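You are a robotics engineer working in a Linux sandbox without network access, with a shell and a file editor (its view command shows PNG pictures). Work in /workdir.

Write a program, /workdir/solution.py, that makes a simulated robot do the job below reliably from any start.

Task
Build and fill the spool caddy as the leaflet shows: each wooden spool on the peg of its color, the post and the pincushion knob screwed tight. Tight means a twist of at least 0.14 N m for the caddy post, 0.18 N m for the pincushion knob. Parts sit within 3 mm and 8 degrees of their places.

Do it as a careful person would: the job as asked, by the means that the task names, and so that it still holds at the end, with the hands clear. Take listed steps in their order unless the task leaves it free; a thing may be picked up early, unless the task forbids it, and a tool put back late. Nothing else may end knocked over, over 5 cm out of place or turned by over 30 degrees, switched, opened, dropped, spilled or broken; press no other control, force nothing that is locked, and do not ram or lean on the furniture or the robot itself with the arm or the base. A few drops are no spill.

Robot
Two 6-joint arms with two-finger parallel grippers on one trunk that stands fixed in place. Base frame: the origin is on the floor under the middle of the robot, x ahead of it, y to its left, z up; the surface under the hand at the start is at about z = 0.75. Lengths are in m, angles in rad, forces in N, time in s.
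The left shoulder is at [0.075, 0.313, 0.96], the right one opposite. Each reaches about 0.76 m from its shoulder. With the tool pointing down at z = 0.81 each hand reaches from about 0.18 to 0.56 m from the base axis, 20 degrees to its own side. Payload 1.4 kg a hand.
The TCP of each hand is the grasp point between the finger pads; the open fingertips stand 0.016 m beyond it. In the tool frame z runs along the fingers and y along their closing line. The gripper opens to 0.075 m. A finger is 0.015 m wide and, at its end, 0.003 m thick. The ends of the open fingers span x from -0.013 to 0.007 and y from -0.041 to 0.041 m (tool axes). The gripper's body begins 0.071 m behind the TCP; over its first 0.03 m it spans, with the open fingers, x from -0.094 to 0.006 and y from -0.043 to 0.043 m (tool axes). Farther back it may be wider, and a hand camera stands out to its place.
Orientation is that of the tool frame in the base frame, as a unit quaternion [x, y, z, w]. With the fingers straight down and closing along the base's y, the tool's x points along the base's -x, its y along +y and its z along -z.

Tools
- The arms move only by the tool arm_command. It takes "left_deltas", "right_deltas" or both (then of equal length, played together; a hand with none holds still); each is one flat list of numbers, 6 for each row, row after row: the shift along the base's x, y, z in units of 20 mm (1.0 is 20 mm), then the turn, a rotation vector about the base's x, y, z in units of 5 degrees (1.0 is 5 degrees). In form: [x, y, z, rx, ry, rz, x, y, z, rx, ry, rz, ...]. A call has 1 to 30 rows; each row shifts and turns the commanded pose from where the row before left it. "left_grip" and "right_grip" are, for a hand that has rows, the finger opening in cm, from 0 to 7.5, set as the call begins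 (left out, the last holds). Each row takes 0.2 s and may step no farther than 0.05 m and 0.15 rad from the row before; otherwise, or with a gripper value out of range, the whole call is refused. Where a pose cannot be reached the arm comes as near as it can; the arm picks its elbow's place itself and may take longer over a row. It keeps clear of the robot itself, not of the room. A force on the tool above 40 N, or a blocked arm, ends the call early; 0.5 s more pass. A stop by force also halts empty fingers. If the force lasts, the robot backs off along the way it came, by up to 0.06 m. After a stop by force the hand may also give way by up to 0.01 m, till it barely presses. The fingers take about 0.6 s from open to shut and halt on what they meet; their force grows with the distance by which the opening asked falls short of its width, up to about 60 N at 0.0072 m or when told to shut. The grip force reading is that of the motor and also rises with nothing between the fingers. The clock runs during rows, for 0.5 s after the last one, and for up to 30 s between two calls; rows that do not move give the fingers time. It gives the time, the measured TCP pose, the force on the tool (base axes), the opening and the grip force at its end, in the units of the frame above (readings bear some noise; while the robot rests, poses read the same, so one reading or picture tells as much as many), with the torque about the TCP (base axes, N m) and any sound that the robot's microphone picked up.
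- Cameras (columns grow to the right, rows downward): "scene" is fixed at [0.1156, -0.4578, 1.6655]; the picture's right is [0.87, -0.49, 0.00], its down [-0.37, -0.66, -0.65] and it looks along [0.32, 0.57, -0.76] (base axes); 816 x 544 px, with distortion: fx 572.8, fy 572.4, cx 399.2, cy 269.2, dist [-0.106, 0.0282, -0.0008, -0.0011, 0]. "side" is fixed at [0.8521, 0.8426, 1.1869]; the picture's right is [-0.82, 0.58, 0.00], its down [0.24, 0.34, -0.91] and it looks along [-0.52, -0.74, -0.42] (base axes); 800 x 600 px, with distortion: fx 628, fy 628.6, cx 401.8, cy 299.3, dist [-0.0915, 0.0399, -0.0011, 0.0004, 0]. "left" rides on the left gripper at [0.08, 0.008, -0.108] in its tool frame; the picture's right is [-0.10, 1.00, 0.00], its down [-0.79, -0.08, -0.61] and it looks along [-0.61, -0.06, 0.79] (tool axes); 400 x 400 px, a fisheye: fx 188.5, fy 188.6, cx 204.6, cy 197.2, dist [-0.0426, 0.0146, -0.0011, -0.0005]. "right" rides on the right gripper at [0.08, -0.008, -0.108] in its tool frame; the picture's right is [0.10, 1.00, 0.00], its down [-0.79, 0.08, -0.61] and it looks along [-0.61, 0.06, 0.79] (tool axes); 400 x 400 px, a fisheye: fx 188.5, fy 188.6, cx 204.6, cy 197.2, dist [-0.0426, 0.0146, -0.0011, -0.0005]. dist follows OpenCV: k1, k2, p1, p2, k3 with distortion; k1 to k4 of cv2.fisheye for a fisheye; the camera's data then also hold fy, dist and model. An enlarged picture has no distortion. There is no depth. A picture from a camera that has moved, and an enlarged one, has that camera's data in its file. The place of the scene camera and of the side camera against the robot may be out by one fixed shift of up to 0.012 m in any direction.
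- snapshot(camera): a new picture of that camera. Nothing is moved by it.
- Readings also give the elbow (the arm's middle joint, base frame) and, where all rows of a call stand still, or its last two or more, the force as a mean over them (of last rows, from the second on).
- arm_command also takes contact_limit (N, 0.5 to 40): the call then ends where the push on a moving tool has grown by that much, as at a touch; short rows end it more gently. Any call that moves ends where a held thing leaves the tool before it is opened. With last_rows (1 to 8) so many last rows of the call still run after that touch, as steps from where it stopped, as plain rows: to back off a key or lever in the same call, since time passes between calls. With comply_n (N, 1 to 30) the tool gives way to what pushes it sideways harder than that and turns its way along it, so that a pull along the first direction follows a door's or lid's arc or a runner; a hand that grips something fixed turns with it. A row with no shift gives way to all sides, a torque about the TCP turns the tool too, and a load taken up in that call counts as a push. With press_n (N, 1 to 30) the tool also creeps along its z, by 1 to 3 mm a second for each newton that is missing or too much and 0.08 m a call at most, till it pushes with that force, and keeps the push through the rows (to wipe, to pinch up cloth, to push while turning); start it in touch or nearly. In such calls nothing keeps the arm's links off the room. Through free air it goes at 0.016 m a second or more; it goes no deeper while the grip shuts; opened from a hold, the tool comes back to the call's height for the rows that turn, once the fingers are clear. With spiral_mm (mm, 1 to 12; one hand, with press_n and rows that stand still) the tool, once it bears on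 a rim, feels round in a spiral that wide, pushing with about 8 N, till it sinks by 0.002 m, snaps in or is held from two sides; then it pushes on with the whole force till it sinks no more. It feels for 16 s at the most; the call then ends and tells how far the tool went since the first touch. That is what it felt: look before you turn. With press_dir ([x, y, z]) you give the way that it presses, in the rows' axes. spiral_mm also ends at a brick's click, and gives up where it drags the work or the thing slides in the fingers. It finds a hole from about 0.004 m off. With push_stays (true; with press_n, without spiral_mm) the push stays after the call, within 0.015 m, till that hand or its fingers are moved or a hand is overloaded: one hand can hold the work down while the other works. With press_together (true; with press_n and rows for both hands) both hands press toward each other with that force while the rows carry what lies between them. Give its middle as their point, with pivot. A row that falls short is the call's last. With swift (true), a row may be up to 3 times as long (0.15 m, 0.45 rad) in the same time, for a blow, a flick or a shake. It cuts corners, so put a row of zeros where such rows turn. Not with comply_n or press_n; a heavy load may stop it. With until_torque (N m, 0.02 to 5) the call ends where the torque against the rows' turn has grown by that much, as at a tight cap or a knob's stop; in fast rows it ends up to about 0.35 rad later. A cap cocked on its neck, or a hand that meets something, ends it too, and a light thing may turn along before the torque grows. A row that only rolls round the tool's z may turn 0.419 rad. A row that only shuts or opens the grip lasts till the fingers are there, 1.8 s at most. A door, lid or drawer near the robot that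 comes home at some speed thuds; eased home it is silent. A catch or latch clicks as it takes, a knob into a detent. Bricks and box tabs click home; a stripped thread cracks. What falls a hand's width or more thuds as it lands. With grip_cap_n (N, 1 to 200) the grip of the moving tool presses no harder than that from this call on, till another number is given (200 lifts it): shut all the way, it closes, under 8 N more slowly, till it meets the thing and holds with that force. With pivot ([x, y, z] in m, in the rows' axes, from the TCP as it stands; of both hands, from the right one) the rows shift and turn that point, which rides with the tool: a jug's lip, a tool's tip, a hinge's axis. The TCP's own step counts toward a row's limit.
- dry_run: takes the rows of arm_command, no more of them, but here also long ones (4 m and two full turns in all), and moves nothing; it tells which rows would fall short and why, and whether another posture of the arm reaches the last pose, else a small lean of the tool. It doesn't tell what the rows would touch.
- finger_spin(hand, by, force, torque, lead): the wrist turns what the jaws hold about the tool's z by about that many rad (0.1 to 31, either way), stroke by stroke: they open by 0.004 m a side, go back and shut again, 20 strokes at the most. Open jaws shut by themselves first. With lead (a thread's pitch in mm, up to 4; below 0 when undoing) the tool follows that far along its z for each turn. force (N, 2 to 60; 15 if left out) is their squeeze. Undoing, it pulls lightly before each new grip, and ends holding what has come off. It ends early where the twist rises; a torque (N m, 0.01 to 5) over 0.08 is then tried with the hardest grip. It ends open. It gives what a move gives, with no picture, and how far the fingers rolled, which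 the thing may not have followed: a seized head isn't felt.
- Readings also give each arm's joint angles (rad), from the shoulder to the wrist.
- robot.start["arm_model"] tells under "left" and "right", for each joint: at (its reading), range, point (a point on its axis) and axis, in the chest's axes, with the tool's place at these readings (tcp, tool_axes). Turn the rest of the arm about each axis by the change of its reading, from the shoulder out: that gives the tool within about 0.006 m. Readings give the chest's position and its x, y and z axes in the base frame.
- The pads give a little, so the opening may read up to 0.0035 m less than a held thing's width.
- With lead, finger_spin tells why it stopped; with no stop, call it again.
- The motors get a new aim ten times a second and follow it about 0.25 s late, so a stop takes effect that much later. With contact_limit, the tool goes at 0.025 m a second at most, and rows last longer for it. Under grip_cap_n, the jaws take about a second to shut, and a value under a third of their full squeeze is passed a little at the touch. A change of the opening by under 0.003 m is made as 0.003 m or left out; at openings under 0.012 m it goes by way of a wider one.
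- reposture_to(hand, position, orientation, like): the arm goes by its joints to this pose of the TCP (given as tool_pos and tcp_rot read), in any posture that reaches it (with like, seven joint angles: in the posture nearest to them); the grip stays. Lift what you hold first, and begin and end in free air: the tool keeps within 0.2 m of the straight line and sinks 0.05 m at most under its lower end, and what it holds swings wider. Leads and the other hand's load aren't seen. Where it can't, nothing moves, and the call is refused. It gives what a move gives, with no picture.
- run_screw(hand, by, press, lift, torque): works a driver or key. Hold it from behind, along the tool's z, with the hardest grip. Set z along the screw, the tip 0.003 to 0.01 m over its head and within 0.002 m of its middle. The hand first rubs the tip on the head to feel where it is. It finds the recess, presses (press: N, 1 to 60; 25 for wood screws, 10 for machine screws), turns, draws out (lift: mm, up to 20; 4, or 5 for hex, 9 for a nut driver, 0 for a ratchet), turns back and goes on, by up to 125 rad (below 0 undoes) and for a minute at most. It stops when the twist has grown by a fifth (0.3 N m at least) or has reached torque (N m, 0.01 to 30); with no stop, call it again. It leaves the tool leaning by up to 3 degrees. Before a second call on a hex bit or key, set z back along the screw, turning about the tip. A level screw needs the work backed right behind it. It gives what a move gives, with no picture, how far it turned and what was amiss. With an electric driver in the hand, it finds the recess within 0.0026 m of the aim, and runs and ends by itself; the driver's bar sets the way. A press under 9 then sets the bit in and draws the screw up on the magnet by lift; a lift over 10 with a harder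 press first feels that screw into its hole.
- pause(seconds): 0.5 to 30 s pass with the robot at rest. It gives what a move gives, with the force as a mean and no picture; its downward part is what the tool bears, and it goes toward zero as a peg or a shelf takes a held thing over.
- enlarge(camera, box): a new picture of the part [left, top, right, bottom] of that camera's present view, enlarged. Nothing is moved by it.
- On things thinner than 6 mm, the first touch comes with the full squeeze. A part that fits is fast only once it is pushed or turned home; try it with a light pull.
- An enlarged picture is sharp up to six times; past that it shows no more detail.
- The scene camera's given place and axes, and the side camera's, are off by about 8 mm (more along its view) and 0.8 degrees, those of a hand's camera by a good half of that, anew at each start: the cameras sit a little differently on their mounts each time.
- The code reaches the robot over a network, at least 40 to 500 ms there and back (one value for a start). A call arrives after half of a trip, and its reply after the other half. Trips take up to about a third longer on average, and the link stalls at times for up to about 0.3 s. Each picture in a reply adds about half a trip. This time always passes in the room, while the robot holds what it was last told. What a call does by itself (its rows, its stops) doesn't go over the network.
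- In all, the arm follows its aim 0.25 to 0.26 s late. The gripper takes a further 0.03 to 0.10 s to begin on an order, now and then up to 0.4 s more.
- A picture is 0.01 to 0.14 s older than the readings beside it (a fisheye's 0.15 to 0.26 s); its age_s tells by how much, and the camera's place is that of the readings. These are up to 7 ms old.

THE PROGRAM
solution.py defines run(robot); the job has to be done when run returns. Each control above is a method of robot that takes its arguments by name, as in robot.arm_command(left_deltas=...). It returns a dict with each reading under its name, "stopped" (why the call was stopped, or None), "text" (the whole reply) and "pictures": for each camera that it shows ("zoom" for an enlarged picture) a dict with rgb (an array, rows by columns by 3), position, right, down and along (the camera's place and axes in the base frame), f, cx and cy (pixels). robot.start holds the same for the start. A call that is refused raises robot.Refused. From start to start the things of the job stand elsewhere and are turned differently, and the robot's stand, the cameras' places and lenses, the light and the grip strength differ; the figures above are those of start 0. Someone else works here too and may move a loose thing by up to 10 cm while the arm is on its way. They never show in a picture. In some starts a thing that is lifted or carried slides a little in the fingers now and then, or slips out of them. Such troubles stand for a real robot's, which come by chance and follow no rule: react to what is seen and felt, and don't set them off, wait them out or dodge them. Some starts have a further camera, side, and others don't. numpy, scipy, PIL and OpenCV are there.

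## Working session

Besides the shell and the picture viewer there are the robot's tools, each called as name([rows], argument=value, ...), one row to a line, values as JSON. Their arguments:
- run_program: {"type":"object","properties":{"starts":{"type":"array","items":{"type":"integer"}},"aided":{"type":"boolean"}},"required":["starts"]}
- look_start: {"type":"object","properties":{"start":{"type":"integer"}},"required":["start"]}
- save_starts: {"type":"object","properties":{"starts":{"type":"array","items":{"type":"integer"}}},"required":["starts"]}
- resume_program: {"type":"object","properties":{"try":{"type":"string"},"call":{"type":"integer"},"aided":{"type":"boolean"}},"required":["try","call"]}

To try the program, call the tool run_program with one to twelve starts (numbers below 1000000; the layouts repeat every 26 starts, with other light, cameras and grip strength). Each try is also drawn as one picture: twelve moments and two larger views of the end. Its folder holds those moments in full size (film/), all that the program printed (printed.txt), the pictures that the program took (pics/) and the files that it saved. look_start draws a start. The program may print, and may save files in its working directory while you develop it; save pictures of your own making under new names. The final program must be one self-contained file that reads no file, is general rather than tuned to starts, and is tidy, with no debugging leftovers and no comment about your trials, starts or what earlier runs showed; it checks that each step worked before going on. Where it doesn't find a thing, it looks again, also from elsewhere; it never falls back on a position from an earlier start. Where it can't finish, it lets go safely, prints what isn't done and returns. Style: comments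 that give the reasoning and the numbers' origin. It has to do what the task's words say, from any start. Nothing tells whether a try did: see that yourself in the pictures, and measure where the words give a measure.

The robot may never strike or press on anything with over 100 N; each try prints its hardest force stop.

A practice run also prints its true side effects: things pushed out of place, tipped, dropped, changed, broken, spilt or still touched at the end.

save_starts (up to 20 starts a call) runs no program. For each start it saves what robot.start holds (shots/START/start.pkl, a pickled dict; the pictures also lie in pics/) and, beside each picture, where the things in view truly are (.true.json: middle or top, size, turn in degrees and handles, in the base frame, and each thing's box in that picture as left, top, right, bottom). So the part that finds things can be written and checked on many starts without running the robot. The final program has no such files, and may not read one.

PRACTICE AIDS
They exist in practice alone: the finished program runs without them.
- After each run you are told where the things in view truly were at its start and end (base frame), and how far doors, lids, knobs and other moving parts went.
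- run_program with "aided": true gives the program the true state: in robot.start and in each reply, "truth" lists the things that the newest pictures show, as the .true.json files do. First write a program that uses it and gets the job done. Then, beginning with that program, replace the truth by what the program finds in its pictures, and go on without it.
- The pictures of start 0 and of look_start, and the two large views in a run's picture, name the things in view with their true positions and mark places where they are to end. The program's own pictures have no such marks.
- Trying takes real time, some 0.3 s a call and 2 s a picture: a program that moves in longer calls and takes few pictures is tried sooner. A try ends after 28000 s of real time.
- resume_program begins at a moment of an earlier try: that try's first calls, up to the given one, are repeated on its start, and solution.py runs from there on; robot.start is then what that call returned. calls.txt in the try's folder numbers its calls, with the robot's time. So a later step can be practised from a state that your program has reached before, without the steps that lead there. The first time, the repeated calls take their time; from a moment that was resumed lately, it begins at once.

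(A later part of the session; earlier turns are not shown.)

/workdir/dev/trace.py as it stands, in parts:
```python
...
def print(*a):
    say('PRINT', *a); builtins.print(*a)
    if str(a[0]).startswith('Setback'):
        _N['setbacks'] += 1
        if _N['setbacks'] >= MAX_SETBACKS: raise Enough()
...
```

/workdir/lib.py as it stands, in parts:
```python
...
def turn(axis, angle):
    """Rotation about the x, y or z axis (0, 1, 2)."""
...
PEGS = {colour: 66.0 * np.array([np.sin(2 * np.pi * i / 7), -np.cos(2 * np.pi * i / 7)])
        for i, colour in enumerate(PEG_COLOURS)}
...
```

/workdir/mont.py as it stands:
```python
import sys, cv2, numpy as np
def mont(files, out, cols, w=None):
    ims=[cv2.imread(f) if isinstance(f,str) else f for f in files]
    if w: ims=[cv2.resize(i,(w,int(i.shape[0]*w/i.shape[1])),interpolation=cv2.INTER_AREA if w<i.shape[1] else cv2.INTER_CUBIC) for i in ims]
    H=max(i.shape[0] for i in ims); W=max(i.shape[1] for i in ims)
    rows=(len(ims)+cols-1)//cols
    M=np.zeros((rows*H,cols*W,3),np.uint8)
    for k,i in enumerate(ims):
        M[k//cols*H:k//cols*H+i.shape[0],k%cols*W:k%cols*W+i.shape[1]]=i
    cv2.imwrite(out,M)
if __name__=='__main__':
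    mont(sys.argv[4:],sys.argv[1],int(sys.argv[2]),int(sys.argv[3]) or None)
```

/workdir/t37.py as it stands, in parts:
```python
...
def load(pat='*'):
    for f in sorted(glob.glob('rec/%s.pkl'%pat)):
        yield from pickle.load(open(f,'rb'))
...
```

run_program(starts=[400,401,402,403,404,405,406,407,408,409,410,411], aided=false)

```text
start 400: the program ran to its end; ended at 2110 s after 1529 calls; force stops 0; side effects: none; picture: runs/039_start400/film.png
truly, at the start (base frame, m): caddy base middle [0.544, 0.101, 0.775], turned -98.0 degrees; green wooden spool middle [0.515, 0.408, 0.779], turned -172.0 degrees; white wooden spool middle [0.47, 0.315, 0.779], turned 180.0 degrees; red wooden spool middle [0.317, 0.155, 0.77], turned -33.0 degrees; purple wooden spool middle [0.446, 0.373, 0.779], turned -63.0 degrees; yellow wooden spool middle [0.53, 0.315, 0.779], turned 180.0 degrees; blue wooden spool middle [0.572, 0.45, 0.77], turned 71.0 degrees; orange wooden spool middle [0.298, 0.418, 0.77], turned 97.0 degrees; upper caddy tier middle [0.498, -0.105, 0.769], turned -90.0 degrees; pink-wound steel bobbin middle [0.465, -0.205, 0.765], turned 180.0 degrees; pink-wound steel bobbin middle [0.515, -0.205, 0.765], turned 180.0 degrees; pink-wound steel bobbin middle [0.323, 0.015, 0.756], turned 67.0 degrees; brass thimble middle [0.63, -0.332, 0.761], turned 3.0 degrees; caddy post middle [0.303, 0.216, 0.764], turned -43.0 degrees; pincushion knob middle [0.745, -0.172, 0.772], turned 64.0 degrees; spool board middle [0.53, 0.315, 0.754], turned -90.0 degrees
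truly, at the end (base frame, m): caddy base middle [0.534, 0.102, 0.775], turned 137.0 degrees; green wooden spool middle [0.473, 0.078, 0.79], turned 148.0 degrees; white wooden spool middle [0.6, 0.096, 0.79], turned 157.0 degrees; red wooden spool middle [0.579, 0.15, 0.79], turned 26.0 degrees; purple wooden spool middle [0.571, 0.046, 0.79], turned -45.0 degrees; yellow wooden spool middle [0.477, 0.135, 0.79], turned 158.0 degrees; blue wooden spool middle [0.514, 0.038, 0.79], turned 28.0 degrees; orange wooden spool middle [0.525, 0.167, 0.79], turned 93.0 degrees; upper caddy tier middle [0.534, 0.102, 0.861], turned -49.0 degrees; pink-wound steel bobbin middle [0.573, 0.099, 0.863], turned -158.0 degrees; pink-wound steel bobbin middle [0.531, 0.064, 0.863], turned -141.0 degrees; pink-wound steel bobbin middle [0.496, 0.105, 0.863], turned 87.0 degrees; brass thimble middle [0.536, 0.14, 0.868], turned 57.0 degrees; caddy post middle [0.534, 0.102, 0.825], turned 72.0 degrees; pincushion knob middle [0.747, -0.135, 0.772], turned 50.0 degrees; spool board middle [0.53, 0.315, 0.754], turned -90.0 degrees
Setback: the right hand has no clear way.
Setback: the left arm was stopped: it cannot go on that way.
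Setback: no hand can get at the pincushion knob.
Setback: no hand can get at the pincushion knob.
Setback: no hand can get at the pincushion knob.
Setback: the fingers missed the pincushion knob.
Setback: the fingers missed the pincushion knob.
Setback: the fingers missed the pincushion knob.
Setback: the fingers missed the pincushion knob.
Setback: the fingers missed the pincushion knob.
Setback: no hand can get at the pincushion knob.
Setback: no hand can get at the pincushion knob.
Setback: no hand can get at the pincushion knob.
Setback: the fingers missed the pincushion knob.
Setback: the fingers missed the pincushion knob.
Setback: no hand can get at the pincushion knob.
Setback: no hand can get at the pincushion knob.
Setback: no hand can get at the pincushion knob.
Setback: no hand can get at the pincushion knob.
Setback: no hand can get at the pincushion knob.
Setback: no hand can get at the pincushion knob.
Setback: no hand can get at the pincushion knob.
Setback: no hand can get at the pincushion knob.
Setback: no hand can get at the pincushion knob.
Setback: no hand can get at the pincushion knob.
Setback: no hand can get at the pincushion knob.
Setback: no hand can get at the pincushion knob.
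Setback: no hand can get at the pincushion knob.
Setback: no hand can get at the pincushion knob.
Setback: no hand can get at the pincushion knob.
Setback: no hand can get at the pincushion knob.
Setback: the pincushion knob is not to be found.
Setback: no hand can get at the pincushion knob.
Setback: no hand can get at the pincushion knob.
Not done: pincushion knob.

start 401: the program ran to its end; ended at 1579 s after 818 calls; force stops 0; side effects: none; picture: runs/039_start401/film.png
truly, at the start (base frame, m): caddy base middle [0.527, 0.042, 0.775], turned -84.0 degrees; green wooden spool middle [0.458, 0.332, 0.779], turned -179.0 degrees; white wooden spool middle [0.459, 0.272, 0.779], turned -179.0 degrees; red wooden spool middle [0.593, 0.202, 0.779], turned 133.0 degrees; purple wooden spool middle [0.518, 0.333, 0.779], turned -179.0 degrees; yellow wooden spool middle [0.519, 0.273, 0.779], turned -179.0 degrees; blue wooden spool middle [0.338, 0.216, 0.77], turned -57.0 degrees; orange wooden spool middle [0.463, 0.18, 0.779], turned 31.0 degrees; upper caddy tier middle [0.498, -0.155, 0.769], turned -90.0 degrees; pink-wound steel bobbin middle [0.441, -0.233, 0.765], turned -8.0 degrees; pink-wound steel bobbin middle [0.522, -0.241, 0.765], turned -162.0 degrees; pink-wound steel bobbin middle [0.433, -0.362, 0.756], turned 152.0 degrees; brass thimble middle [0.522, -0.33, 0.761], turned -81.0 degrees; caddy post middle [0.379, 0.098, 0.764], turned -115.0 degrees; pincushion knob middle [0.591, -0.359, 0.772], turned -172.0 degrees; spool board middle [0.519, 0.273, 0.754], turned -89.0 degrees
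truly, at the end (base frame, m): caddy base middle [0.532, 0.051, 0.775], turned -84.0 degrees; green wooden spool middle [0.594, 0.029, 0.79], turned 178.0 degrees; white wooden spool middle [0.485, 0.097, 0.79], turned -161.0 degrees; red wooden spool middle [0.466, 0.043, 0.79], turned 130.0 degrees; purple wooden spool middle [0.54, 0.116, 0.79], turned 174.0 degrees; yellow wooden spool middle [0.553, -0.011, 0.79], turned -163.0 degrees; blue wooden spool middle [0.587, 0.085, 0.79], turned -51.0 degrees; orange wooden spool middle [0.497, -0.005, 0.79], turned 38.0 degrees; upper caddy tier middle [0.532, 0.05, 0.861], turned -84.0 degrees; pink-wound steel bobbin middle [0.562, 0.026, 0.863], turned 111.0 degrees; pink-wound steel bobbin middle [0.557, 0.081, 0.863], turned 24.0 degrees; pink-wound steel bobbin middle [0.502, 0.074, 0.863], turned 119.0 degrees; brass thimble middle [0.508, 0.02, 0.868], turned -27.0 degrees; caddy post middle [0.532, 0.051, 0.825], turned -168.0 degrees; pincushion knob middle [0.532, 0.051, 0.89], turned -119.0 degrees; spool board middle [0.519, 0.273, 0.754], turned -89.0 degrees
The caddy is built and filled.

start 402: the program ran to its end; ended at 1970 s after 909 calls; force stops 0; side effects: none; picture: runs/039_start402/film.png
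truly, at the start (base frame, m): caddy base middle [0.52, 0.293, 0.775], turned -45.0 degrees; green wooden spool middle [0.23, 0.478, 0.77], turned 175.0 degrees; white wooden spool middle [0.322, 0.414, 0.779], turned -135.0 degrees; red wooden spool middle [0.428, 0.571, 0.77], turned -132.0 degrees; purple wooden spool middle [0.299, 0.494, 0.779], turned 43.0 degrees; yellow wooden spool middle [0.364, 0.456, 0.779], turned -135.0 degrees; blue wooden spool middle [0.437, 0.406, 0.779], turned 122.0 degrees; orange wooden spool middle [0.354, 0.299, 0.77], turned 138.0 degrees; upper caddy tier middle [0.639, 0.136, 0.769], turned -45.0 degrees; pink-wound steel bobbin middle [0.709, -0.019, 0.76], turned -144.0 degrees; pink-wound steel bobbin middle [0.695, 0.083, 0.765], turned -124.0 degrees; pink-wound steel bobbin middle [0.696, 0.242, 0.765], turned -122.0 degrees; brass thimble middle [0.534, 0.116, 0.761], turned -63.0 degrees; caddy post middle [0.493, 0.482, 0.764], turned 35.0 degrees; pincushion knob middle [0.444, 0.113, 0.772], turned -111.0 degrees; spool board middle [0.364, 0.456, 0.754], turned -45.0 degrees
truly, at the end (base frame, m): caddy base middle [0.517, 0.299, 0.775], turned -47.0 degrees; green wooden spool middle [0.58, 0.318, 0.79], turned 165.0 degrees; white wooden spool middle [0.451, 0.309, 0.79], turned -102.0 degrees; red wooden spool middle [0.469, 0.254, 0.79], turned -69.0 degrees; purple wooden spool middle [0.483, 0.356, 0.79], turned -98.0 degrees; yellow wooden spool middle [0.571, 0.262, 0.79], turned -72.0 degrees; blue wooden spool middle [0.541, 0.36, 0.79], turned -24.0 degrees; orange wooden spool middle [0.521, 0.233, 0.79], turned 172.0 degrees; upper caddy tier middle [0.516, 0.299, 0.861], turned -138.0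 degrees; pink-wound steel bobbin middle [0.555, 0.296, 0.863], turned 111.0 degrees; pink-wound steel bobbin middle [0.518, 0.337, 0.863], turned 159.0 degrees; pink-wound steel bobbin middle [0.478, 0.3, 0.863], turned -130.0 degrees; brass thimble middle [0.513, 0.259, 0.868], turned 1.0 degrees; caddy post middle [0.517, 0.299, 0.825], turned -123.0 degrees; pincushion knob middle [0.517, 0.299, 0.89], turned 124.0 degrees; spool board middle [0.363, 0.456, 0.754], turned -45.0 degrees
Setback: the left arm was stopped: stopped in row 6 (left hand): the held thing left the tool; the commanded pose is now the measured one.
Setback: no hand can get at the bobbin.
The caddy is built and filled.

start 403: the program ran to its end; ended at 1420 s after 824 calls; force stops 0; side effects: none; picture: runs/039_start403/film.png
truly, at the start (base frame, m): caddy base middle [0.541, 0.189, 0.775], turned -90.0 degrees; green wooden spool middle [0.472, 0.538, 0.764], turned 0.0 degrees; white wooden spool middle [0.469, 0.428, 0.779], turned -28.0 degrees; red wooden spool middle [0.39, 0.297, 0.77], turned -17.0 degrees; purple wooden spool middle [0.532, 0.477, 0.779], turned -178.0 degrees; yellow wooden spool middle [0.533, 0.417, 0.779], turned -178.0 degrees; blue wooden spool middle [0.406, 0.116, 0.77], turned -110.0 degrees; orange wooden spool middle [0.725, 0.485, 0.77], turned -21.0 degrees; upper caddy tier middle [0.562, -0.005, 0.769], turned 118.0 degrees; pink-wound steel bobbin middle [0.511, -0.135, 0.765], turned 70.0 degrees; pink-wound steel bobbin middle [0.463, -0.149, 0.765], turned -77.0 degrees; pink-wound steel bobbin middle [0.37, 0.066, 0.756], turned -76.0 degrees; brass thimble middle [0.514, -0.203, 0.761], turned -179.0 degrees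; caddy post middle [0.576, 0.324, 0.771], turned -161.0 degrees; pincushion knob middle [0.752, -0.11, 0.772], turned -59.0 degrees; bobbin board middle [0.54, -0.045, 0.758], turned -90.0 degrees
truly, at the end (base frame, m): caddy base middle [0.543, 0.19, 0.775], turned -96.0 degrees; green wooden spool middle [0.6, 0.156, 0.79], turned -102.0 degrees; white wooden spool middle [0.507, 0.245, 0.79], turned 58.0 degrees; red wooden spool middle [0.478, 0.196, 0.79], turned 78.0 degrees; purple wooden spool middle [0.564, 0.252, 0.79], turned -106.0 degrees; yellow wooden spool middle [0.552, 0.125, 0.79], turned -95.0 degrees; blue wooden spool middle [0.605, 0.212, 0.79], turned 24.0 degrees; orange wooden spool middle [0.497, 0.143, 0.79], turned 29.0 degrees; upper caddy tier middle [0.544, 0.19, 0.861], turned -96.0 degrees; pink-wound steel bobbin middle [0.568, 0.16, 0.863], turned 174.0 degrees; pink-wound steel bobbin middle [0.519, 0.22, 0.863], turned -154.0 degrees; pink-wound steel bobbin middle [0.573, 0.214, 0.863], turned -177.0 degrees; brass thimble middle [0.513, 0.165, 0.868], turned -85.0 degrees; caddy post middle [0.543, 0.19, 0.825], turned 124.0 degrees; pincushion knob middle [0.543, 0.19, 0.89], turned 59.0 degrees; spool board middle [0.533, 0.417, 0.754], turned -88.0 degrees
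The caddy is built and filled.

start 404: the program ran to its end; ended at 1895 s after 893 calls; force stops 0; side effects: none; picture: runs/039_start404/film.png
truly, at the start (base frame, m): caddy base middle [0.546, -0.03, 0.775], turned -86.0 degrees; green wooden spool middle [0.506, 0.338, 0.764], turned 2.0 degrees; white wooden spool middle [0.453, 0.228, 0.779], turned 126.0 degrees; red wooden spool middle [0.473, 0.085, 0.764], turned -177.0 degrees; purple wooden spool middle [0.529, 0.258, 0.779], turned -172.0 degrees; yellow wooden spool middle [0.53, 0.215, 0.779], turned 180.0 degrees; blue wooden spool middle [0.381, 0.312, 0.77], turned -172.0 degrees; orange wooden spool middle [0.502, 0.38, 0.77], turned -10.0 degrees; upper caddy tier middle [0.498, -0.205, 0.769], turned -90.0 degrees; pink-wound steel bobbin middle [0.488, -0.301, 0.765], turned -30.0 degrees; pink-wound steel bobbin middle [0.529, -0.343, 0.765], turned 12.0 degrees; pink-wound steel bobbin middle [0.477, -0.368, 0.756], turned 115.0 degrees; brass thimble middle [0.609, -0.265, 0.77], turned 96.0 degrees; caddy post middle [0.544, 0.352, 0.764], turned -24.0 degrees; pincushion knob middle [0.781, -0.304, 0.772], turned 45.0 degrees; spool board middle [0.53, 0.215, 0.754], turned -90.0 degrees
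truly, at the end (base frame, m): caddy base middle [0.549, -0.023, 0.775], turned -87.0 degrees; green wooden spool middle [0.609, -0.048, 0.79], turned -84.0 degrees; white wooden spool middle [0.505, 0.026, 0.79], turned 131.0 degrees; red wooden spool middle [0.483, -0.026, 0.79], turned 143.0 degrees; purple wooden spool middle [0.56, 0.041, 0.79], turned -180.0 degrees; yellow wooden spool middle [0.567, -0.086, 0.79], turned -109.0 degrees; blue wooden spool middle [0.606, 0.009, 0.79], turned 101.0 degrees; orange wooden spool middle [0.511, -0.076, 0.79], turned 105.0 degrees; upper caddy tier middle [0.548, -0.023, 0.861], turned -87.0 degrees; pink-wound steel bobbin middle [0.577, -0.049, 0.863], turned 125.0 degrees; pink-wound steel bobbin middle [0.574, 0.006, 0.863], turned -124.0 degrees; pink-wound steel bobbin middle [0.519, 0.003, 0.863], turned 20.0 degrees; brass thimble middle [0.523, -0.051, 0.868], turned 149.0 degrees; caddy post middle [0.549, -0.023, 0.825], turned 67.0 degrees; pincushion knob middle [0.549, -0.023, 0.89], turned 95.0 degrees; spool board middle [0.53, 0.215, 0.754], turned -90.0 degrees
The caddy is built and filled.

start 405: the program ran to its end; ended at 1596 s after 852 calls; force stops 0; side effects: none; picture: runs/039_start405/film.png
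truly, at the start (base frame, m): caddy base middle [0.517, 0.115, 0.775], turned -89.0 degrees; green wooden spool middle [0.518, 0.453, 0.779], turned -14.0 degrees; white wooden spool middle [0.47, 0.356, 0.779], turned -39.0 degrees; red wooden spool middle [0.59, 0.409, 0.779], turned 97.0 degrees; purple wooden spool middle [0.458, 0.447, 0.779], turned -92.0 degrees; yellow wooden spool middle [0.53, 0.365, 0.779], turned 180.0 degrees; blue wooden spool middle [0.478, 0.287, 0.779], turned 74.0 degrees; orange wooden spool middle [0.657, 0.348, 0.764], turned -88.0 degrees; upper caddy tier middle [0.507, -0.065, 0.769], turned 96.0 degrees; pink-wound steel bobbin middle [0.465, -0.155, 0.765], turned 180.0 degrees; pink-wound steel bobbin middle [0.525, -0.166, 0.765], turned 43.0 degrees; pink-wound steel bobbin middle [0.611, -0.118, 0.765], turned -127.0 degrees; brass thimble middle [0.359, -0.228, 0.761], turned 111.0 degrees; caddy post middle [0.602, 0.473, 0.771], turned 55.0 degrees; pincushion knob middle [0.706, -0.18, 0.772], turned -123.0 degrees; spool board middle [0.53, 0.365, 0.754], turned -90.0 degrees
truly, at the end (base frame, m): caddy base middle [0.522, 0.119, 0.775], turned -91.0 degrees; green wooden spool middle [0.58, 0.089, 0.79], turned 64.0 degrees; white wooden spool middle [0.482, 0.171, 0.79], turned -22.0 degrees; red wooden spool middle [0.456, 0.121, 0.79], turned 109.0 degrees; purple wooden spool middle [0.537, 0.183, 0.79], turned -113.0 degrees; yellow wooden spool middle [0.535, 0.055, 0.79], turned -80.0 degrees; blue wooden spool middle [0.581, 0.146, 0.79], turned 82.0 degrees; orange wooden spool middle [0.48, 0.069, 0.79], turned -110.0 degrees; upper caddy tier middle [0.522, 0.12, 0.861], turned 178.0 degrees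; pink-wound steel bobbin middle [0.495, 0.147, 0.863], turned 98.0 degrees; pink-wound steel bobbin middle [0.548, 0.091, 0.863], turned -129.0 degrees; pink-wound steel bobbin middle [0.55, 0.146, 0.863], turned 73.0 degrees; brass thimble middle [0.493, 0.092, 0.868], turned -178.0 degrees; caddy post middle [0.522, 0.119, 0.825], turned -131.0 degrees; pincushion knob middle [0.522, 0.119, 0.89], turned -70.0 degrees; spool board middle [0.53, 0.365, 0.754], turned -90.0 degrees
Setback: the left hand has no clear way.
The caddy is built and filled.

start 406: the program ran to its end; ended at 1368 s after 845 calls; force stops 0; side effects: none; picture: runs/039_start406/film.png
truly, at the start (base frame, m): caddy base middle [0.525, 0.14, 0.775], turned -90.0 degrees; green wooden spool middle [0.506, 0.452, 0.779], turned 6.0 degrees; white wooden spool middle [0.47, 0.365, 0.779], turned 180.0 degrees; red wooden spool middle [0.54, 0.277, 0.779], turned 145.0 degrees; purple wooden spool middle [0.448, 0.422, 0.779], turned 7.0 degrees; yellow wooden spool middle [0.53, 0.365, 0.779], turned 180.0 degrees; blue wooden spool middle [0.589, 0.513, 0.77], turned 61.0 degrees; orange wooden spool middle [0.624, 0.395, 0.779], turned 102.0 degrees; upper caddy tier middle [0.498, -0.055, 0.769], turned -90.0 degrees; pink-wound steel bobbin middle [0.515, -0.155, 0.765], turned 38.0 degrees; pink-wound steel bobbin middle [0.534, -0.207, 0.761], turned -62.0 degrees; pink-wound steel bobbin middle [0.587, -0.227, 0.756], turned -22.0 degrees; brass thimble middle [0.397, -0.246, 0.761], turned -3.0 degrees; caddy post middle [0.637, 0.277, 0.764], turned -10.0 degrees; pincushion knob middle [0.605, -0.055, 0.781], turned 180.0 degrees; spool board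 middle [0.53, 0.365, 0.754], turned -90.0 degrees
truly, at the end (base frame, m): caddy base middle [0.525, 0.142, 0.775], turned -92.0 degrees; green wooden spool middle [0.583, 0.111, 0.79], turned 66.0 degrees; white wooden spool middle [0.486, 0.195, 0.79], turned -156.0 degrees; red wooden spool middle [0.459, 0.144, 0.79], turned -119.0 degrees; purple wooden spool middle [0.542, 0.205, 0.79], turned 84.0 degrees; yellow wooden spool middle [0.537, 0.077, 0.79], turned -100.0 degrees; blue wooden spool middle [0.585, 0.168, 0.79], turned 136.0 degrees; orange wooden spool middle [0.481, 0.092, 0.79], turned -101.0 degrees; upper caddy tier middle [0.525, 0.141, 0.861], turned -1.0 degrees; pink-wound steel bobbin middle [0.553, 0.168, 0.863], turned -66.0 degrees; pink-wound steel bobbin middle [0.498, 0.169, 0.863], turned -39.0 degrees; pink-wound steel bobbin middle [0.552, 0.114, 0.863], turned 94.0 degrees; brass thimble middle [0.498, 0.115, 0.868], turned 100.0 degrees; caddy post middle [0.525, 0.142, 0.825], turned 179.0 degrees; pincushion knob middle [0.525, 0.142, 0.89], turned -77.0 degrees; spool board middle [0.518, 0.377, 0.754], turned -89.0 degrees
Setback: no hand can get at the caddy post.
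The caddy is built and filled.

start 407: the program ran to its end; ended at 1551 s after 812 calls; force stops 0; side effects: none; picture: runs/039_start407/film.png
truly, at the start (base frame, m): caddy base middle [0.536, 0.069, 0.775], turned -92.0 degrees; green wooden spool middle [0.539, 0.427, 0.77], turned -176.0 degrees; white wooden spool middle [0.468, 0.29, 0.779], turned -119.0 degrees; red wooden spool middle [0.466, 0.236, 0.779], turned 169.0 degrees; purple wooden spool middle [0.466, 0.365, 0.779], turned 169.0 degrees; yellow wooden spool middle [0.523, 0.307, 0.779], turned 176.0 degrees; blue wooden spool middle [0.378, 0.173, 0.77], turned 74.0 degrees; orange wooden spool middle [0.313, 0.432, 0.77], turned 134.0 degrees; upper caddy tier middle [0.498, -0.105, 0.769], turned -90.0 degrees; pink-wound steel bobbin middle [0.465, -0.205, 0.765], turned 180.0 degrees; pink-wound steel bobbin middle [0.516, -0.231, 0.765], turned -131.0 degrees; pink-wound steel bobbin middle [0.296, -0.063, 0.756], turned -130.0 degrees; brass thimble middle [0.697, -0.174, 0.761], turned -93.0 degrees; caddy post middle [0.607, 0.364, 0.772], turned -69.0 degrees; pincushion knob middle [0.286, -0.209, 0.772], turned 48.0 degrees; bobbin board middle [0.54, -0.145, 0.758], turned -90.0 degrees
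truly, at the end (base frame, m): caddy base middle [0.541, 0.072, 0.775], turned -94.0 degrees; green wooden spool middle [0.599, 0.039, 0.79], turned -109.0 degrees; white wooden spool middle [0.504, 0.126, 0.79], turned -12.0 degrees; red wooden spool middle [0.476, 0.077, 0.79], turned -85.0 degrees; purple wooden spool middle [0.561, 0.135, 0.79], turned -56.0 degrees; yellow wooden spool middle [0.551, 0.007, 0.79], turned -86.0 degrees; blue wooden spool middle [0.602, 0.096, 0.79], turned 170.0 degrees; orange wooden spool middle [0.497, 0.024, 0.79], turned 169.0 degrees; upper caddy tier middle [0.542, 0.072, 0.861], turned 86.0 degrees; pink-wound steel bobbin middle [0.517, 0.101, 0.863], turned 115.0 degrees; pink-wound steel bobbin middle [0.567, 0.043, 0.863], turned -25.0 degrees; pink-wound steel bobbin middle [0.571, 0.097, 0.863], turned 155.0 degrees; brass thimble middle [0.513, 0.046, 0.868], turned -92.0 degrees; caddy post middle [0.541, 0.072, 0.825], turned 75.0 degrees; pincushion knob middle [0.541, 0.072, 0.89], turned -170.0 degrees; spool board middle [0.523, 0.307, 0.754], turned -94.0 degrees
The caddy is built and filled.

start 408: the program ran to its end; ended at 1476 s after 853 calls; force stops 0; side effects: none; picture: runs/039_start408/film.png
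truly, at the start (base frame, m): caddy base middle [0.544, 0.174, 0.775], turned -86.0 degrees; green wooden spool middle [0.447, 0.473, 0.779], turned 112.0 degrees; white wooden spool middle [0.47, 0.415, 0.779], turned -180.0 degrees; red wooden spool middle [0.534, 0.327, 0.779], turned -111.0 degrees; purple wooden spool middle [0.53, 0.475, 0.779], turned -180.0 degrees; yellow wooden spool middle [0.53, 0.415, 0.779], turned -180.0 degrees; blue wooden spool middle [0.348, 0.138, 0.77], turned -8.0 degrees; orange wooden spool middle [0.348, 0.275, 0.77], turned -10.0 degrees; upper caddy tier middle [0.498, -0.005, 0.769], turned -90.0 degrees; pink-wound steel bobbin middle [0.441, -0.101, 0.765], turned -16.0 degrees; pink-wound steel bobbin middle [0.515, -0.105, 0.765], turned 180.0 degrees; pink-wound steel bobbin middle [0.369, -0.156, 0.756], turned -127.0 degrees; brass thimble middle [0.593, -0.04, 0.77], turned -80.0 degrees; caddy post middle [0.66, 0.408, 0.764], turned 4.0 degrees; pincushion knob middle [0.563, -0.149, 0.781], turned -175.0 degrees; spool board middle [0.53, 0.415, 0.754], turned -90.0 degrees
truly, at the end (base frame, m): caddy base middle [0.543, 0.18, 0.775], turned -88.0 degrees; green wooden spool middle [0.603, 0.154, 0.79], turned -175.0 degrees; white wooden spool middle [0.5, 0.231, 0.79], turned -87.0 degrees; red wooden spool middle [0.477, 0.178, 0.79], turned -5.0 degrees; purple wooden spool middle [0.555, 0.244, 0.79], turned -7.0 degrees; yellow wooden spool middle [0.56, 0.116, 0.79], turned -84.0 degrees; blue wooden spool middle [0.601, 0.21, 0.79], turned -145.0 degrees; orange wooden spool middle [0.504, 0.127, 0.79], turned 133.0 degrees; upper caddy tier middle [0.543, 0.18, 0.861], turned -177.0 degrees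; pink-wound steel bobbin middle [0.572, 0.154, 0.863], turned -170.0 degrees; pink-wound steel bobbin middle [0.569, 0.209, 0.863], turned 83.0 degrees; pink-wound steel bobbin middle [0.515, 0.206, 0.863], turned 175.0 degrees; brass thimble middle [0.517, 0.151, 0.868], turned -95.0 degrees; caddy post middle [0.543, 0.18, 0.825], turned 38.0 degrees; pincushion knob middle [0.543, 0.18, 0.89], turned 45.0 degrees; spool board middle [0.53, 0.415, 0.754], turned -90.0 degrees
The caddy is built and filled.

start 409: the program ran to its end; ended at 1502 s after 945 calls; force stops 0; side effects: none; picture: runs/039_start409/film.png
truly, at the start (base frame, m): caddy base middle [0.502, 0.142, 0.775], turned 6.0 degrees; green wooden spool middle [0.507, 0.484, 0.77], turned 20.0 degrees; white wooden spool middle [0.443, 0.373, 0.779], turned 140.0 degrees; red wooden spool middle [0.378, 0.298, 0.77], turned -10.0 degrees; purple wooden spool middle [0.53, 0.425, 0.779], turned 180.0 degrees; yellow wooden spool middle [0.53, 0.365, 0.779], turned 180.0 degrees; blue wooden spool middle [0.6, 0.49, 0.77], turned 67.0 degrees; orange wooden spool middle [0.599, 0.31, 0.779], turned -76.0 degrees; upper caddy tier middle [0.498, -0.055, 0.769], turned -90.0 degrees; pink-wound steel bobbin middle [0.451, -0.152, 0.765], turned 108.0 degrees; pink-wound steel bobbin middle [0.515, -0.179, 0.765], turned 100.0 degrees; pink-wound steel bobbin middle [0.642, -0.098, 0.765], turned -83.0 degrees; brass thimble middle [0.473, -0.255, 0.761], turned 16.0 degrees; caddy post middle [0.669, 0.43, 0.764], turned 52.0 degrees; pincushion knob middle [0.734, -0.136, 0.772], turned -80.0 degrees; spool board middle [0.53, 0.365, 0.754], turned -90.0 degrees
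truly, at the end (base frame, m): caddy base middle [0.505, 0.145, 0.775], turned 3.0 degrees; green wooden spool middle [0.531, 0.205, 0.79], turned 92.0 degrees; white wooden spool middle [0.456, 0.102, 0.79], turned -129.0 degrees; red wooden spool middle [0.508, 0.079, 0.79], turned 84.0 degrees; purple wooden spool middle [0.44, 0.156, 0.79], turned -97.0 degrees; yellow wooden spool middle [0.569, 0.162, 0.79], turned -86.0 degrees; blue wooden spool middle [0.474, 0.202, 0.79], turned 152.0 degrees; orange wooden spool middle [0.558, 0.106, 0.79], turned 17.0 degrees; upper caddy tier middle [0.505, 0.145, 0.861], turned 2.0 degrees; pink-wound steel bobbin middle [0.532, 0.173, 0.863], turned 20.0 degrees; pink-wound steel bobbin middle [0.477, 0.171, 0.863], turned 30.0 degrees; pink-wound steel bobbin middle [0.48, 0.116, 0.863], turned -63.0 degrees; brass thimble middle [0.533, 0.119, 0.868], turned 140.0 degrees; caddy post middle [0.505, 0.145, 0.825], turned -48.0 degrees; pincushion knob middle [0.505, 0.145, 0.89], turned 39.0 degrees; spool board middle [0.53, 0.365, 0.754], turned -90.0 degrees
Setback: the caddy post does not sit right.
Setback: the caddy post is not to be seen in the hand.
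The caddy is built and filled.

start 410: the program ran to its end; ended at 1482 s after 858 calls; force stops 0; side effects: none; picture: runs/039_start410/film.png
truly, at the start (base frame, m): caddy base middle [0.528, 0.093, 0.775], turned -91.0 degrees; green wooden spool middle [0.528, 0.376, 0.779], turned 48.0 degrees; white wooden spool middle [0.473, 0.324, 0.779], turned 179.0 degrees; red wooden spool middle [0.388, 0.245, 0.77], turned -132.0 degrees; purple wooden spool middle [0.536, 0.453, 0.764], turned -7.0 degrees; yellow wooden spool middle [0.533, 0.323, 0.779], turned 179.0 degrees; blue wooden spool middle [0.405, 0.406, 0.77], turned -69.0 degrees; orange wooden spool middle [0.673, 0.349, 0.77], turned -134.0 degrees; upper caddy tier middle [0.498, -0.105, 0.769], turned -90.0 degrees; pink-wound steel bobbin middle [0.532, -0.186, 0.765], turned 57.0 degrees; pink-wound steel bobbin middle [0.502, -0.236, 0.765], turned -8.0 degrees; pink-wound steel bobbin middle [0.61, -0.257, 0.761], turned 129.0 degrees; brass thimble middle [0.524, -0.318, 0.761], turned 159.0 degrees; caddy post middle [0.587, 0.283, 0.773], turned -175.0 degrees; pincushion knob middle [0.733, -0.179, 0.772], turned -119.0 degrees; spool board middle [0.533, 0.323, 0.754], turned -91.0 degrees
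truly, at the end (base frame, m): caddy base middle [0.529, 0.096, 0.775], turned -94.0 degrees; green wooden spool middle [0.585, 0.063, 0.79], turned 124.0 degrees; white wooden spool middle [0.491, 0.15, 0.79], turned -84.0 degrees; red wooden spool middle [0.463, 0.101, 0.79], turned -29.0 degrees; purple wooden spool middle [0.548, 0.158, 0.79], turned -125.0 degrees; yellow wooden spool middle [0.538, 0.031, 0.79], turned -76.0 degrees; blue wooden spool middle [0.589, 0.12, 0.79], turned 17.0 degrees; orange wooden spool middle [0.484, 0.048, 0.79], turned -38.0 degrees; upper caddy tier middle [0.528, 0.095, 0.861], turned -5.0 degrees; pink-wound steel bobbin middle [0.504, 0.125, 0.863], turned -8.0 degrees; pink-wound steel bobbin middle [0.553, 0.066, 0.863], turned 108.0 degrees; pink-wound steel bobbin middle [0.558, 0.12, 0.863], turned 176.0 degrees; brass thimble middle [0.499, 0.071, 0.868], turned -138.0 degrees; caddy post middle [0.529, 0.096, 0.825], turned 76.0 degrees; pincushion knob middle [0.529, 0.096, 0.89], turned 1.0 degrees; spool board middle [0.533, 0.323, 0.754], turned -91.0 degrees
Setback: no hand can get at the yellow spool.
Setback: no hand can get at the yellow spool.
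The caddy is built and filled.

start 411: the program ran to its end; ended at 1693 s after 852 calls; force stops 0; side effects: none; picture: runs/039_start411/film.png
truly, at the start (base frame, m): caddy base middle [0.527, -0.117, 0.775], turned -90.0 degrees; green wooden spool middle [0.473, 0.246, 0.764], turned 4.0 degrees; white wooden spool middle [0.47, 0.115, 0.779], turned 180.0 degrees; red wooden spool middle [0.418, 0.281, 0.77], turned 176.0 degrees; purple wooden spool middle [0.53, 0.175, 0.779], turned 180.0 degrees; yellow wooden spool middle [0.53, 0.115, 0.779], turned 180.0 degrees; blue wooden spool middle [0.653, 0.075, 0.773], turned 108.0 degrees; orange wooden spool middle [0.685, 0.198, 0.77], turned -94.0 degrees; upper caddy tier middle [0.498, -0.305, 0.769], turned -90.0 degrees; pink-wound steel bobbin middle [0.511, -0.389, 0.765], turned 73.0 degrees; pink-wound steel bobbin middle [0.458, -0.44, 0.765], turned -92.0 degrees; pink-wound steel bobbin middle [0.64, -0.487, 0.756], turned 142.0 degrees; brass thimble middle [0.384, -0.186, 0.761], turned -106.0 degrees; caddy post middle [0.627, 0.255, 0.764], turned -145.0 degrees; pincushion knob middle [0.594, -0.296, 0.781], turned -172.0 degrees; bobbin board middle [0.54, -0.345, 0.758], turned -90.0 degrees
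truly, at the end (base frame, m): caddy base middle [0.528, -0.116, 0.775], turned -93.0 degrees; green wooden spool middle [0.586, -0.148, 0.79], turned 16.0 degrees; white wooden spool middle [0.491, -0.063, 0.79], turned -92.0 degrees; red wooden spool middle [0.463, -0.113, 0.79], turned -106.0 degrees; purple wooden spool middle [0.547, -0.052, 0.79], turned -82.0 degrees; yellow wooden spool middle [0.539, -0.181, 0.79], turned -90.0 degrees; blue wooden spool middle [0.589, -0.091, 0.79], turned -138.0 degrees; orange wooden spool middle [0.485, -0.166, 0.79], turned -5.0 degrees; upper caddy tier middle [0.529, -0.116, 0.861], turned 87.0 degrees; pink-wound steel bobbin middle [0.502, -0.087, 0.863], turned 33.0 degrees; pink-wound steel bobbin middle [0.554, -0.145, 0.863], turned 56.0 degrees; pink-wound steel bobbin middle [0.557, -0.091, 0.863], turned 30.0 degrees; brass thimble middle [0.5, -0.142, 0.868], turned -9.0 degrees; caddy post middle [0.528, -0.116, 0.825], turned 116.0 degrees; pincushion knob middle [0.528, -0.116, 0.89], turned -51.0 degrees; bobbin board middle [0.54, -0.345, 0.758], turned -90.0 degrees
The caddy is built and filled.
```

```bash
cd /workdir && ls runs/039_start400 && cat > t94.py <<'EOF'
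import numpy as np
# base x y yaw | green white red purple yellow blue orange | tier x y yaw | bobbins, thimble   (mm)
D={401:'532 51 -84|594 29 485 97 466 43 540 116 553 -11 587 85 497 -5|532 50 -84|562 26 557 81 502 74 508 20',
402:'517 299 -47|580 318 451 309 469 254 483 356 571 262 541 360 521 233|516 299 -138|555 296 518 337 478 300 513 259',
403:'543 190 -96|600 156 507 245 478 196 564 252 552 125 605 212 497 143|544 190 -96|568 160 519 220 573 214 513 165',
404:'549 -23 -87|609 -48 505 26 483 -26 560 41 567 -86 606 9 511 -76|548 -23 -87|577 -49 574 6 519 3 523 -51',
405:'522 119 -91|580 89 482 171 456 121 537 183 535 55 581 146 480 69|522 120 178|495 147 548 91 550 146 493 92',
406:'525 142 -92|583 111 486 195 459 144 542 205 537 77 585 168 481 92|525 141 -1|553 168 498 169 552 114 498 115',
407:'541 72 -94|599 39 504 126 476 77 561 135 551 7 602 96 497 24|542 72 86|517 101 567 43 571 97 513 46',
408:'543 180 -88|603 154 500 231 477 178 555 244 560 116 601 210 504 127|543 180 -177|572 154 569 209 515 206 517 151',
409:'505 145 3|531 205 456 102 508 79 440 156 569 162 474 202 558 106|505 145 2|532 173 477 171 480 116 533 119',
410:'529 96 -94|585 63 491 150 463 101 548 158 538 31 589 120 484 48|528 95 -5|504 125 553 66 558 120 499 71',
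411:'528 -116 -93|586 -148 491 -63 463 -113 547 -52 539 -181 589 -91 485 -166|529 -116 87|502 -87 554 -145 557 -91 500 -142'}
np.set_printoptions(precision=1,suppress=True)
import lib
for k,v in D.items():
    b,s,t,p=[np.array(x.split(),float) for x in v.split('|')]
    s=s.reshape(-1,2); p=p.reshape(-1,2)
    R=lib.turn(2,np.radians(b[2]))[:2,:2]
    best=min((np.linalg.norm(s-b[:2]-np.array([lib.PEGS[c] for c in 'green white red purple yellow blue orange'.split()])@(R@lib.turn(2,q*np.pi/2)[:2,:2]).T,axis=1).max(),q) for q in range(4))
    a=np.radians(t[2]+45+90*np.arange(4)); pins=t[:2]+39*np.c_[np.cos(a),np.sin(a)]
    print(k,'spools max %.1f (q %d)'%best,'tier %.1f mm %.0f deg'%(np.linalg.norm(t[:2]-b[:2]),(t[2]-b[2]+45)%90-45),'bobbins+thimble',np.linalg.norm(p[:,None]-pins,axis=2).min(1))
EOF
python3 t94.py; python3 - <<'EOF'
import cv2,glob,numpy as np
print(sorted(glob.glob('/workdir/runs/039_start401/film/*')))
print(len(glob.glob('/workdir/runs/039_start400/pics/*')))
EOF
cat runs/039_start400/printed.txt | head -3; sed -n 1,3p runs/039_start400/calls.txt
```

```text
calls.txt
film
film.png
pics
printed.txt
solution.py
401 spools max 1.3 (q 0) tier 1.0 mm 0 deg bobbins+thimble [0.6 0.8 0.6 0.6]
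402 spools max 1.1 (q 0) tier 1.0 mm -1 deg bobbins+thimble [1.  0.9 1.4 1.4]
403 spools max 1.2 (q 0) tier 1.0 mm 0 deg bobbins+thimble [0.6 0.6 1.4 0.8]
404 spools max 1.1 (q 0) tier 1.0 mm 0 deg bobbins+thimble [0.1 0.1 0.1 1.5]
405 spools max 1.1 (q 0) tier 1.0 mm -1 deg bobbins+thimble [1.6 0.8 0.8 1.5]
406 spools max 1.1 (q 0) tier 1.0 mm 1 deg bobbins+thimble [0.1 0.1 1.1 1.5]
407 spools max 0.9 (q 0) tier 1.0 mm 0 deg bobbins+thimble [0.7 0.7 0.7 0.6]
408 spools max 0.9 (q 0) tier 0.0 mm 1 deg bobbins+thimble [0.1 0.1 1.  0.1]
409 spools max 1.2 (q 0) tier 0.0 mm -1 deg bobbins+thimble [0.7 0.8 1.7 0.8]
410 spools max 1.4 (q 0) tier 1.4 mm -1 deg bobbins+thimble [1.1 0.9 0.1 1.4]
411 spools max 1.6 (q 0) tier 1.0 mm 0 deg bobbins+thimble [0.9 1.1 1.5 0.1]
['/workdir/runs/039_start401/film/00_0s.png', '/workdir/runs/039_start401/film/01_46s.png', '/workdir/runs/039_start401/film/02_108s.png', '/workdir/runs/039_start401/film/03_168s.png', '/workdir/runs/039_start401/film/04_242s.png', '/workdir/runs/039_start401/film/05_346s.png', '/workdir/runs/039_start401/film/06_544s.png', '/workdir/runs/039_start401/film/07_759s.png', '/workdir/runs/039_start401/film/08_939s.png', '/workdir/runs/039_start401/film/09_1097s.png', '/workdir/runs/039_start401/film/10_1358s.png', '/workdir/runs/039_start401/film/11_1579s.png']
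2182
Setback: the right hand has no clear way.
Setback: the left arm was stopped: it cannot go on that way.
Setback: no hand can get at the pincushion knob.
1 0.8 s reposture_to
2 1.8 s reposture_to
3 5.2 s arm_command
```

View /workdir/runs/039_start400/film.png

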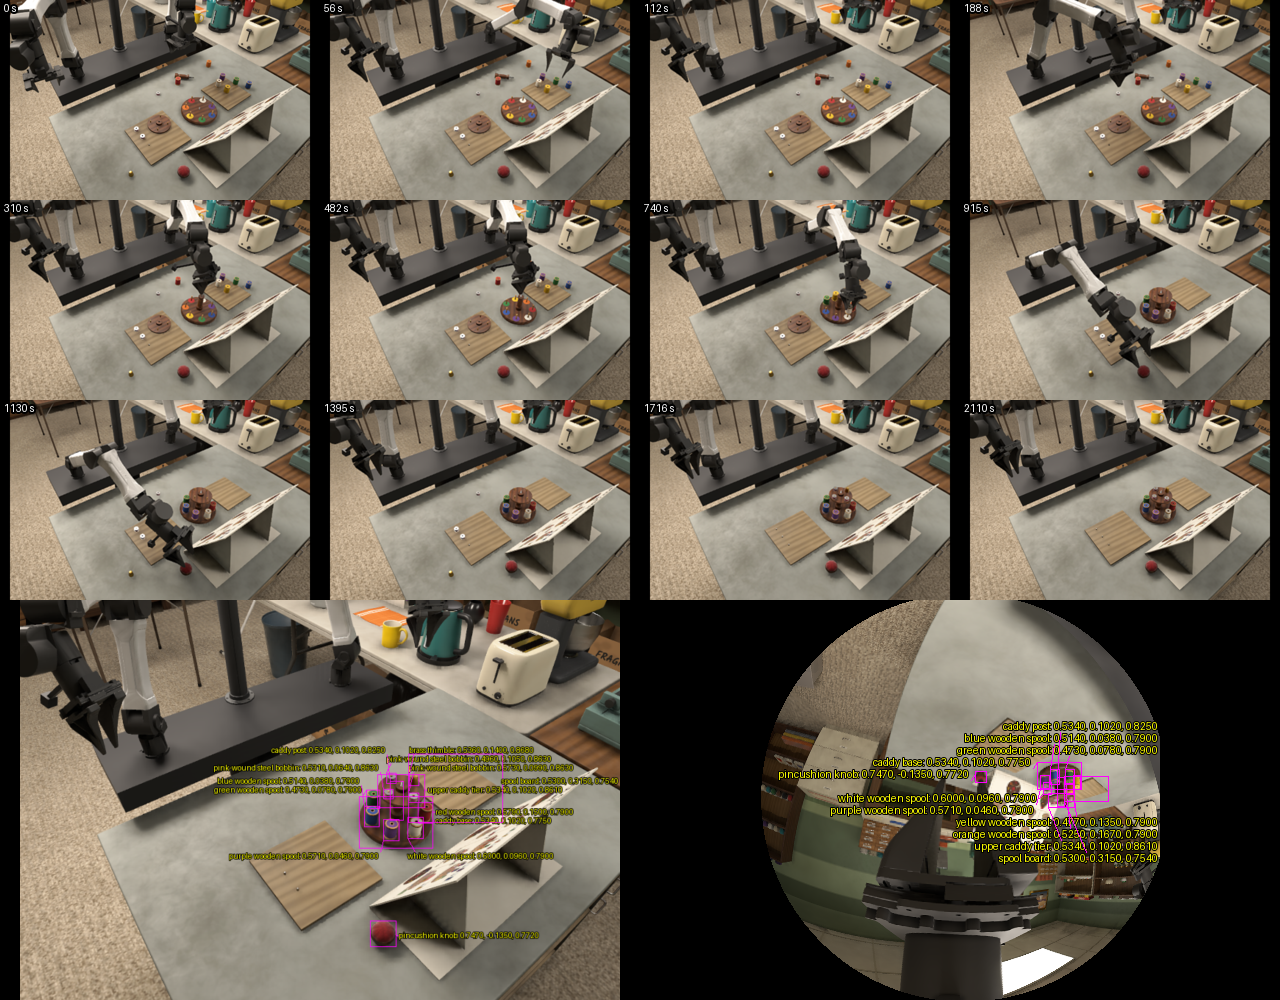

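```bash
cd /workdir/runs/039_start400 && ls pics | sed -n '1,12p;700,712p'; cat pics/$(ls pics | grep json | sed -n 400p); echo; awk '{print $4}' calls.txt | sort | uniq -c; awk '$2>850 && $2<1400 && $4!="enlarge"{printf "%s:%s:%s ", $1,$2,substr($4,1,3)}' calls.txt | cut -c1-2500
```

```text
000_left.json
000_left.png
000_right.json
000_right.png
000_scene.json
000_scene.png
000_side.json
000_side.png
006_zoom.json
006_zoom.png
007_zoom.json
007_zoom.png
1366_zoom.png
1367_zoom.json
1367_zoom.png
1368_zoom.json
1368_zoom.png
1369_zoom.json
1369_zoom.png
136_zoom.json
136_zoom.png
1370_zoom.json
1370_zoom.png
1371_zoom.json
1371_zoom.png
{"position": [0.2396, 0.0961, 0.9806], "right": [-0.1565, 0.9709, -0.1812], "down": [0.2289, 0.214, 0.9497], "along": [0.9608, 0.1071, -0.2557], "f": 573.4, "cx": 265.7, "cy": 471.7, "age_s": 0.206}
    405 arm_command
   1087 enlarge
     37 reposture_to
516:850.6:arm 517:852.5:arm 522:856.4:rep 523:860.5:arm 528:864.9:arm 529:866.4:arm 530:868.5:arm 532:874.4:arm 538:878.4:arm 539:880.0:arm 544:884.0:arm 549:887.4:arm 550:888.9:arm 551:890.7:arm 552:892.9:arm 553:895.5:arm 554:897.4:arm 559:904.8:arm 560:905.8:rep 561:910.3:arm 562:914.7:arm 565:917.9:arm 566:924.0:arm 588:965.6:rep 589:970.2:arm 590:974.5:arm 593:979.7:arm 594:981.3:arm 595:983.2:arm 596:988.8:arm 618:1009.0:rep 619:1013.7:arm 620:1018.0:arm 623:1034.0:rep 624:1038.8:arm 627:1044.0:arm 628:1045.5:arm 629:1047.5:arm 630:1053.4:arm 652:1073.1:rep 653:1077.8:arm 654:1082.3:arm 657:1084.8:rep 658:1089.5:arm 661:1094.8:arm 662:1096.6:arm 663:1098.5:arm 664:1104.3:arm 686:1123.2:rep 687:1129.7:arm 690:1134.9:arm 691:1136.6:arm 692:1138.5:arm 693:1144.1:arm 715:1163.0:rep 716:1167.7:arm 717:1172.3:arm 720:1174.7:rep 721:1179.5:arm 724:1181.9:rep 725:1185.5:arm 728:1189.0:arm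 729:1190.5:arm 730:1192.5:arm 731:1197.9:arm 760:1225.9:rep 761:1230.7:arm 762:1235.2:arm 765:1238.7:arm 766:1244.8:arm 774:1254.6:rep 775:1259.7:arm 776:1264.2:arm 779:1266.7:rep 780:1271.5:arm 783:1274.8:arm 784:1281.0:arm 792:1291.9:rep 793:1298.7:arm 796:1303.9:arm 797:1305.4:arm 798:1307.4:arm 799:1313.1:arm 821:1332.2:rep 822:1336.8:arm 823:1341.3:arm 826:1343.8:rep 827:1348.3:arm 830:1350.7:rep 831:1355.5:arm 834:1360.6:arm 835:1362.2:arm 836:1364.1:arm 837:1370.1:arm 
```

```bash
cd /workdir && cat > pics3.py <<'EOF'
import sys,cv2,numpy as np,os,json
from mont import mont
ims=[]
run=sys.argv[1]
for a in sys.argv[2].split(','):
    for n in (range(int(a.split('-')[0]),int(a.split('-')[1])+1) if '-' in a else [int(a)]):
        p='runs/%s/pics/%03d_zoom.png'%(run,n)
        if os.path.exists(p):
            im=cv2.imread(p); cv2.putText(im,'%d'%n,(3,28),0,1,(0,255,255),2); ims.append(im); print(n,json.load(open(p[:-3]+'json'))['position'])
mont(ims,'v/pics.png',min(len(ims),4),min(400,1400//min(len(ims),4)))
EOF
python3 pics3.py 039_start400 563,564,591,592,625,626,659,660,688,689,726,727,794,795,832,833
```

```text
591 [0.4125, 0.1583, 0.9405]
592 [0.9887, -0.4697, 1.5152]
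625 [0.9887, -0.4697, 1.5152]
626 [0.9887, -0.4697, 1.5152]
659 [0.9887, -0.4697, 1.5152]
660 [0.9887, -0.4697, 1.5152]
688 [0.9887, -0.4697, 1.5152]
689 [0.9887, -0.4697, 1.5152]
726 [0.9887, -0.4697, 1.5152]
727 [0.9887, -0.4697, 1.5152]
794 [0.9887, -0.4697, 1.5152]
795 [0.9887, -0.4697, 1.5152]
```

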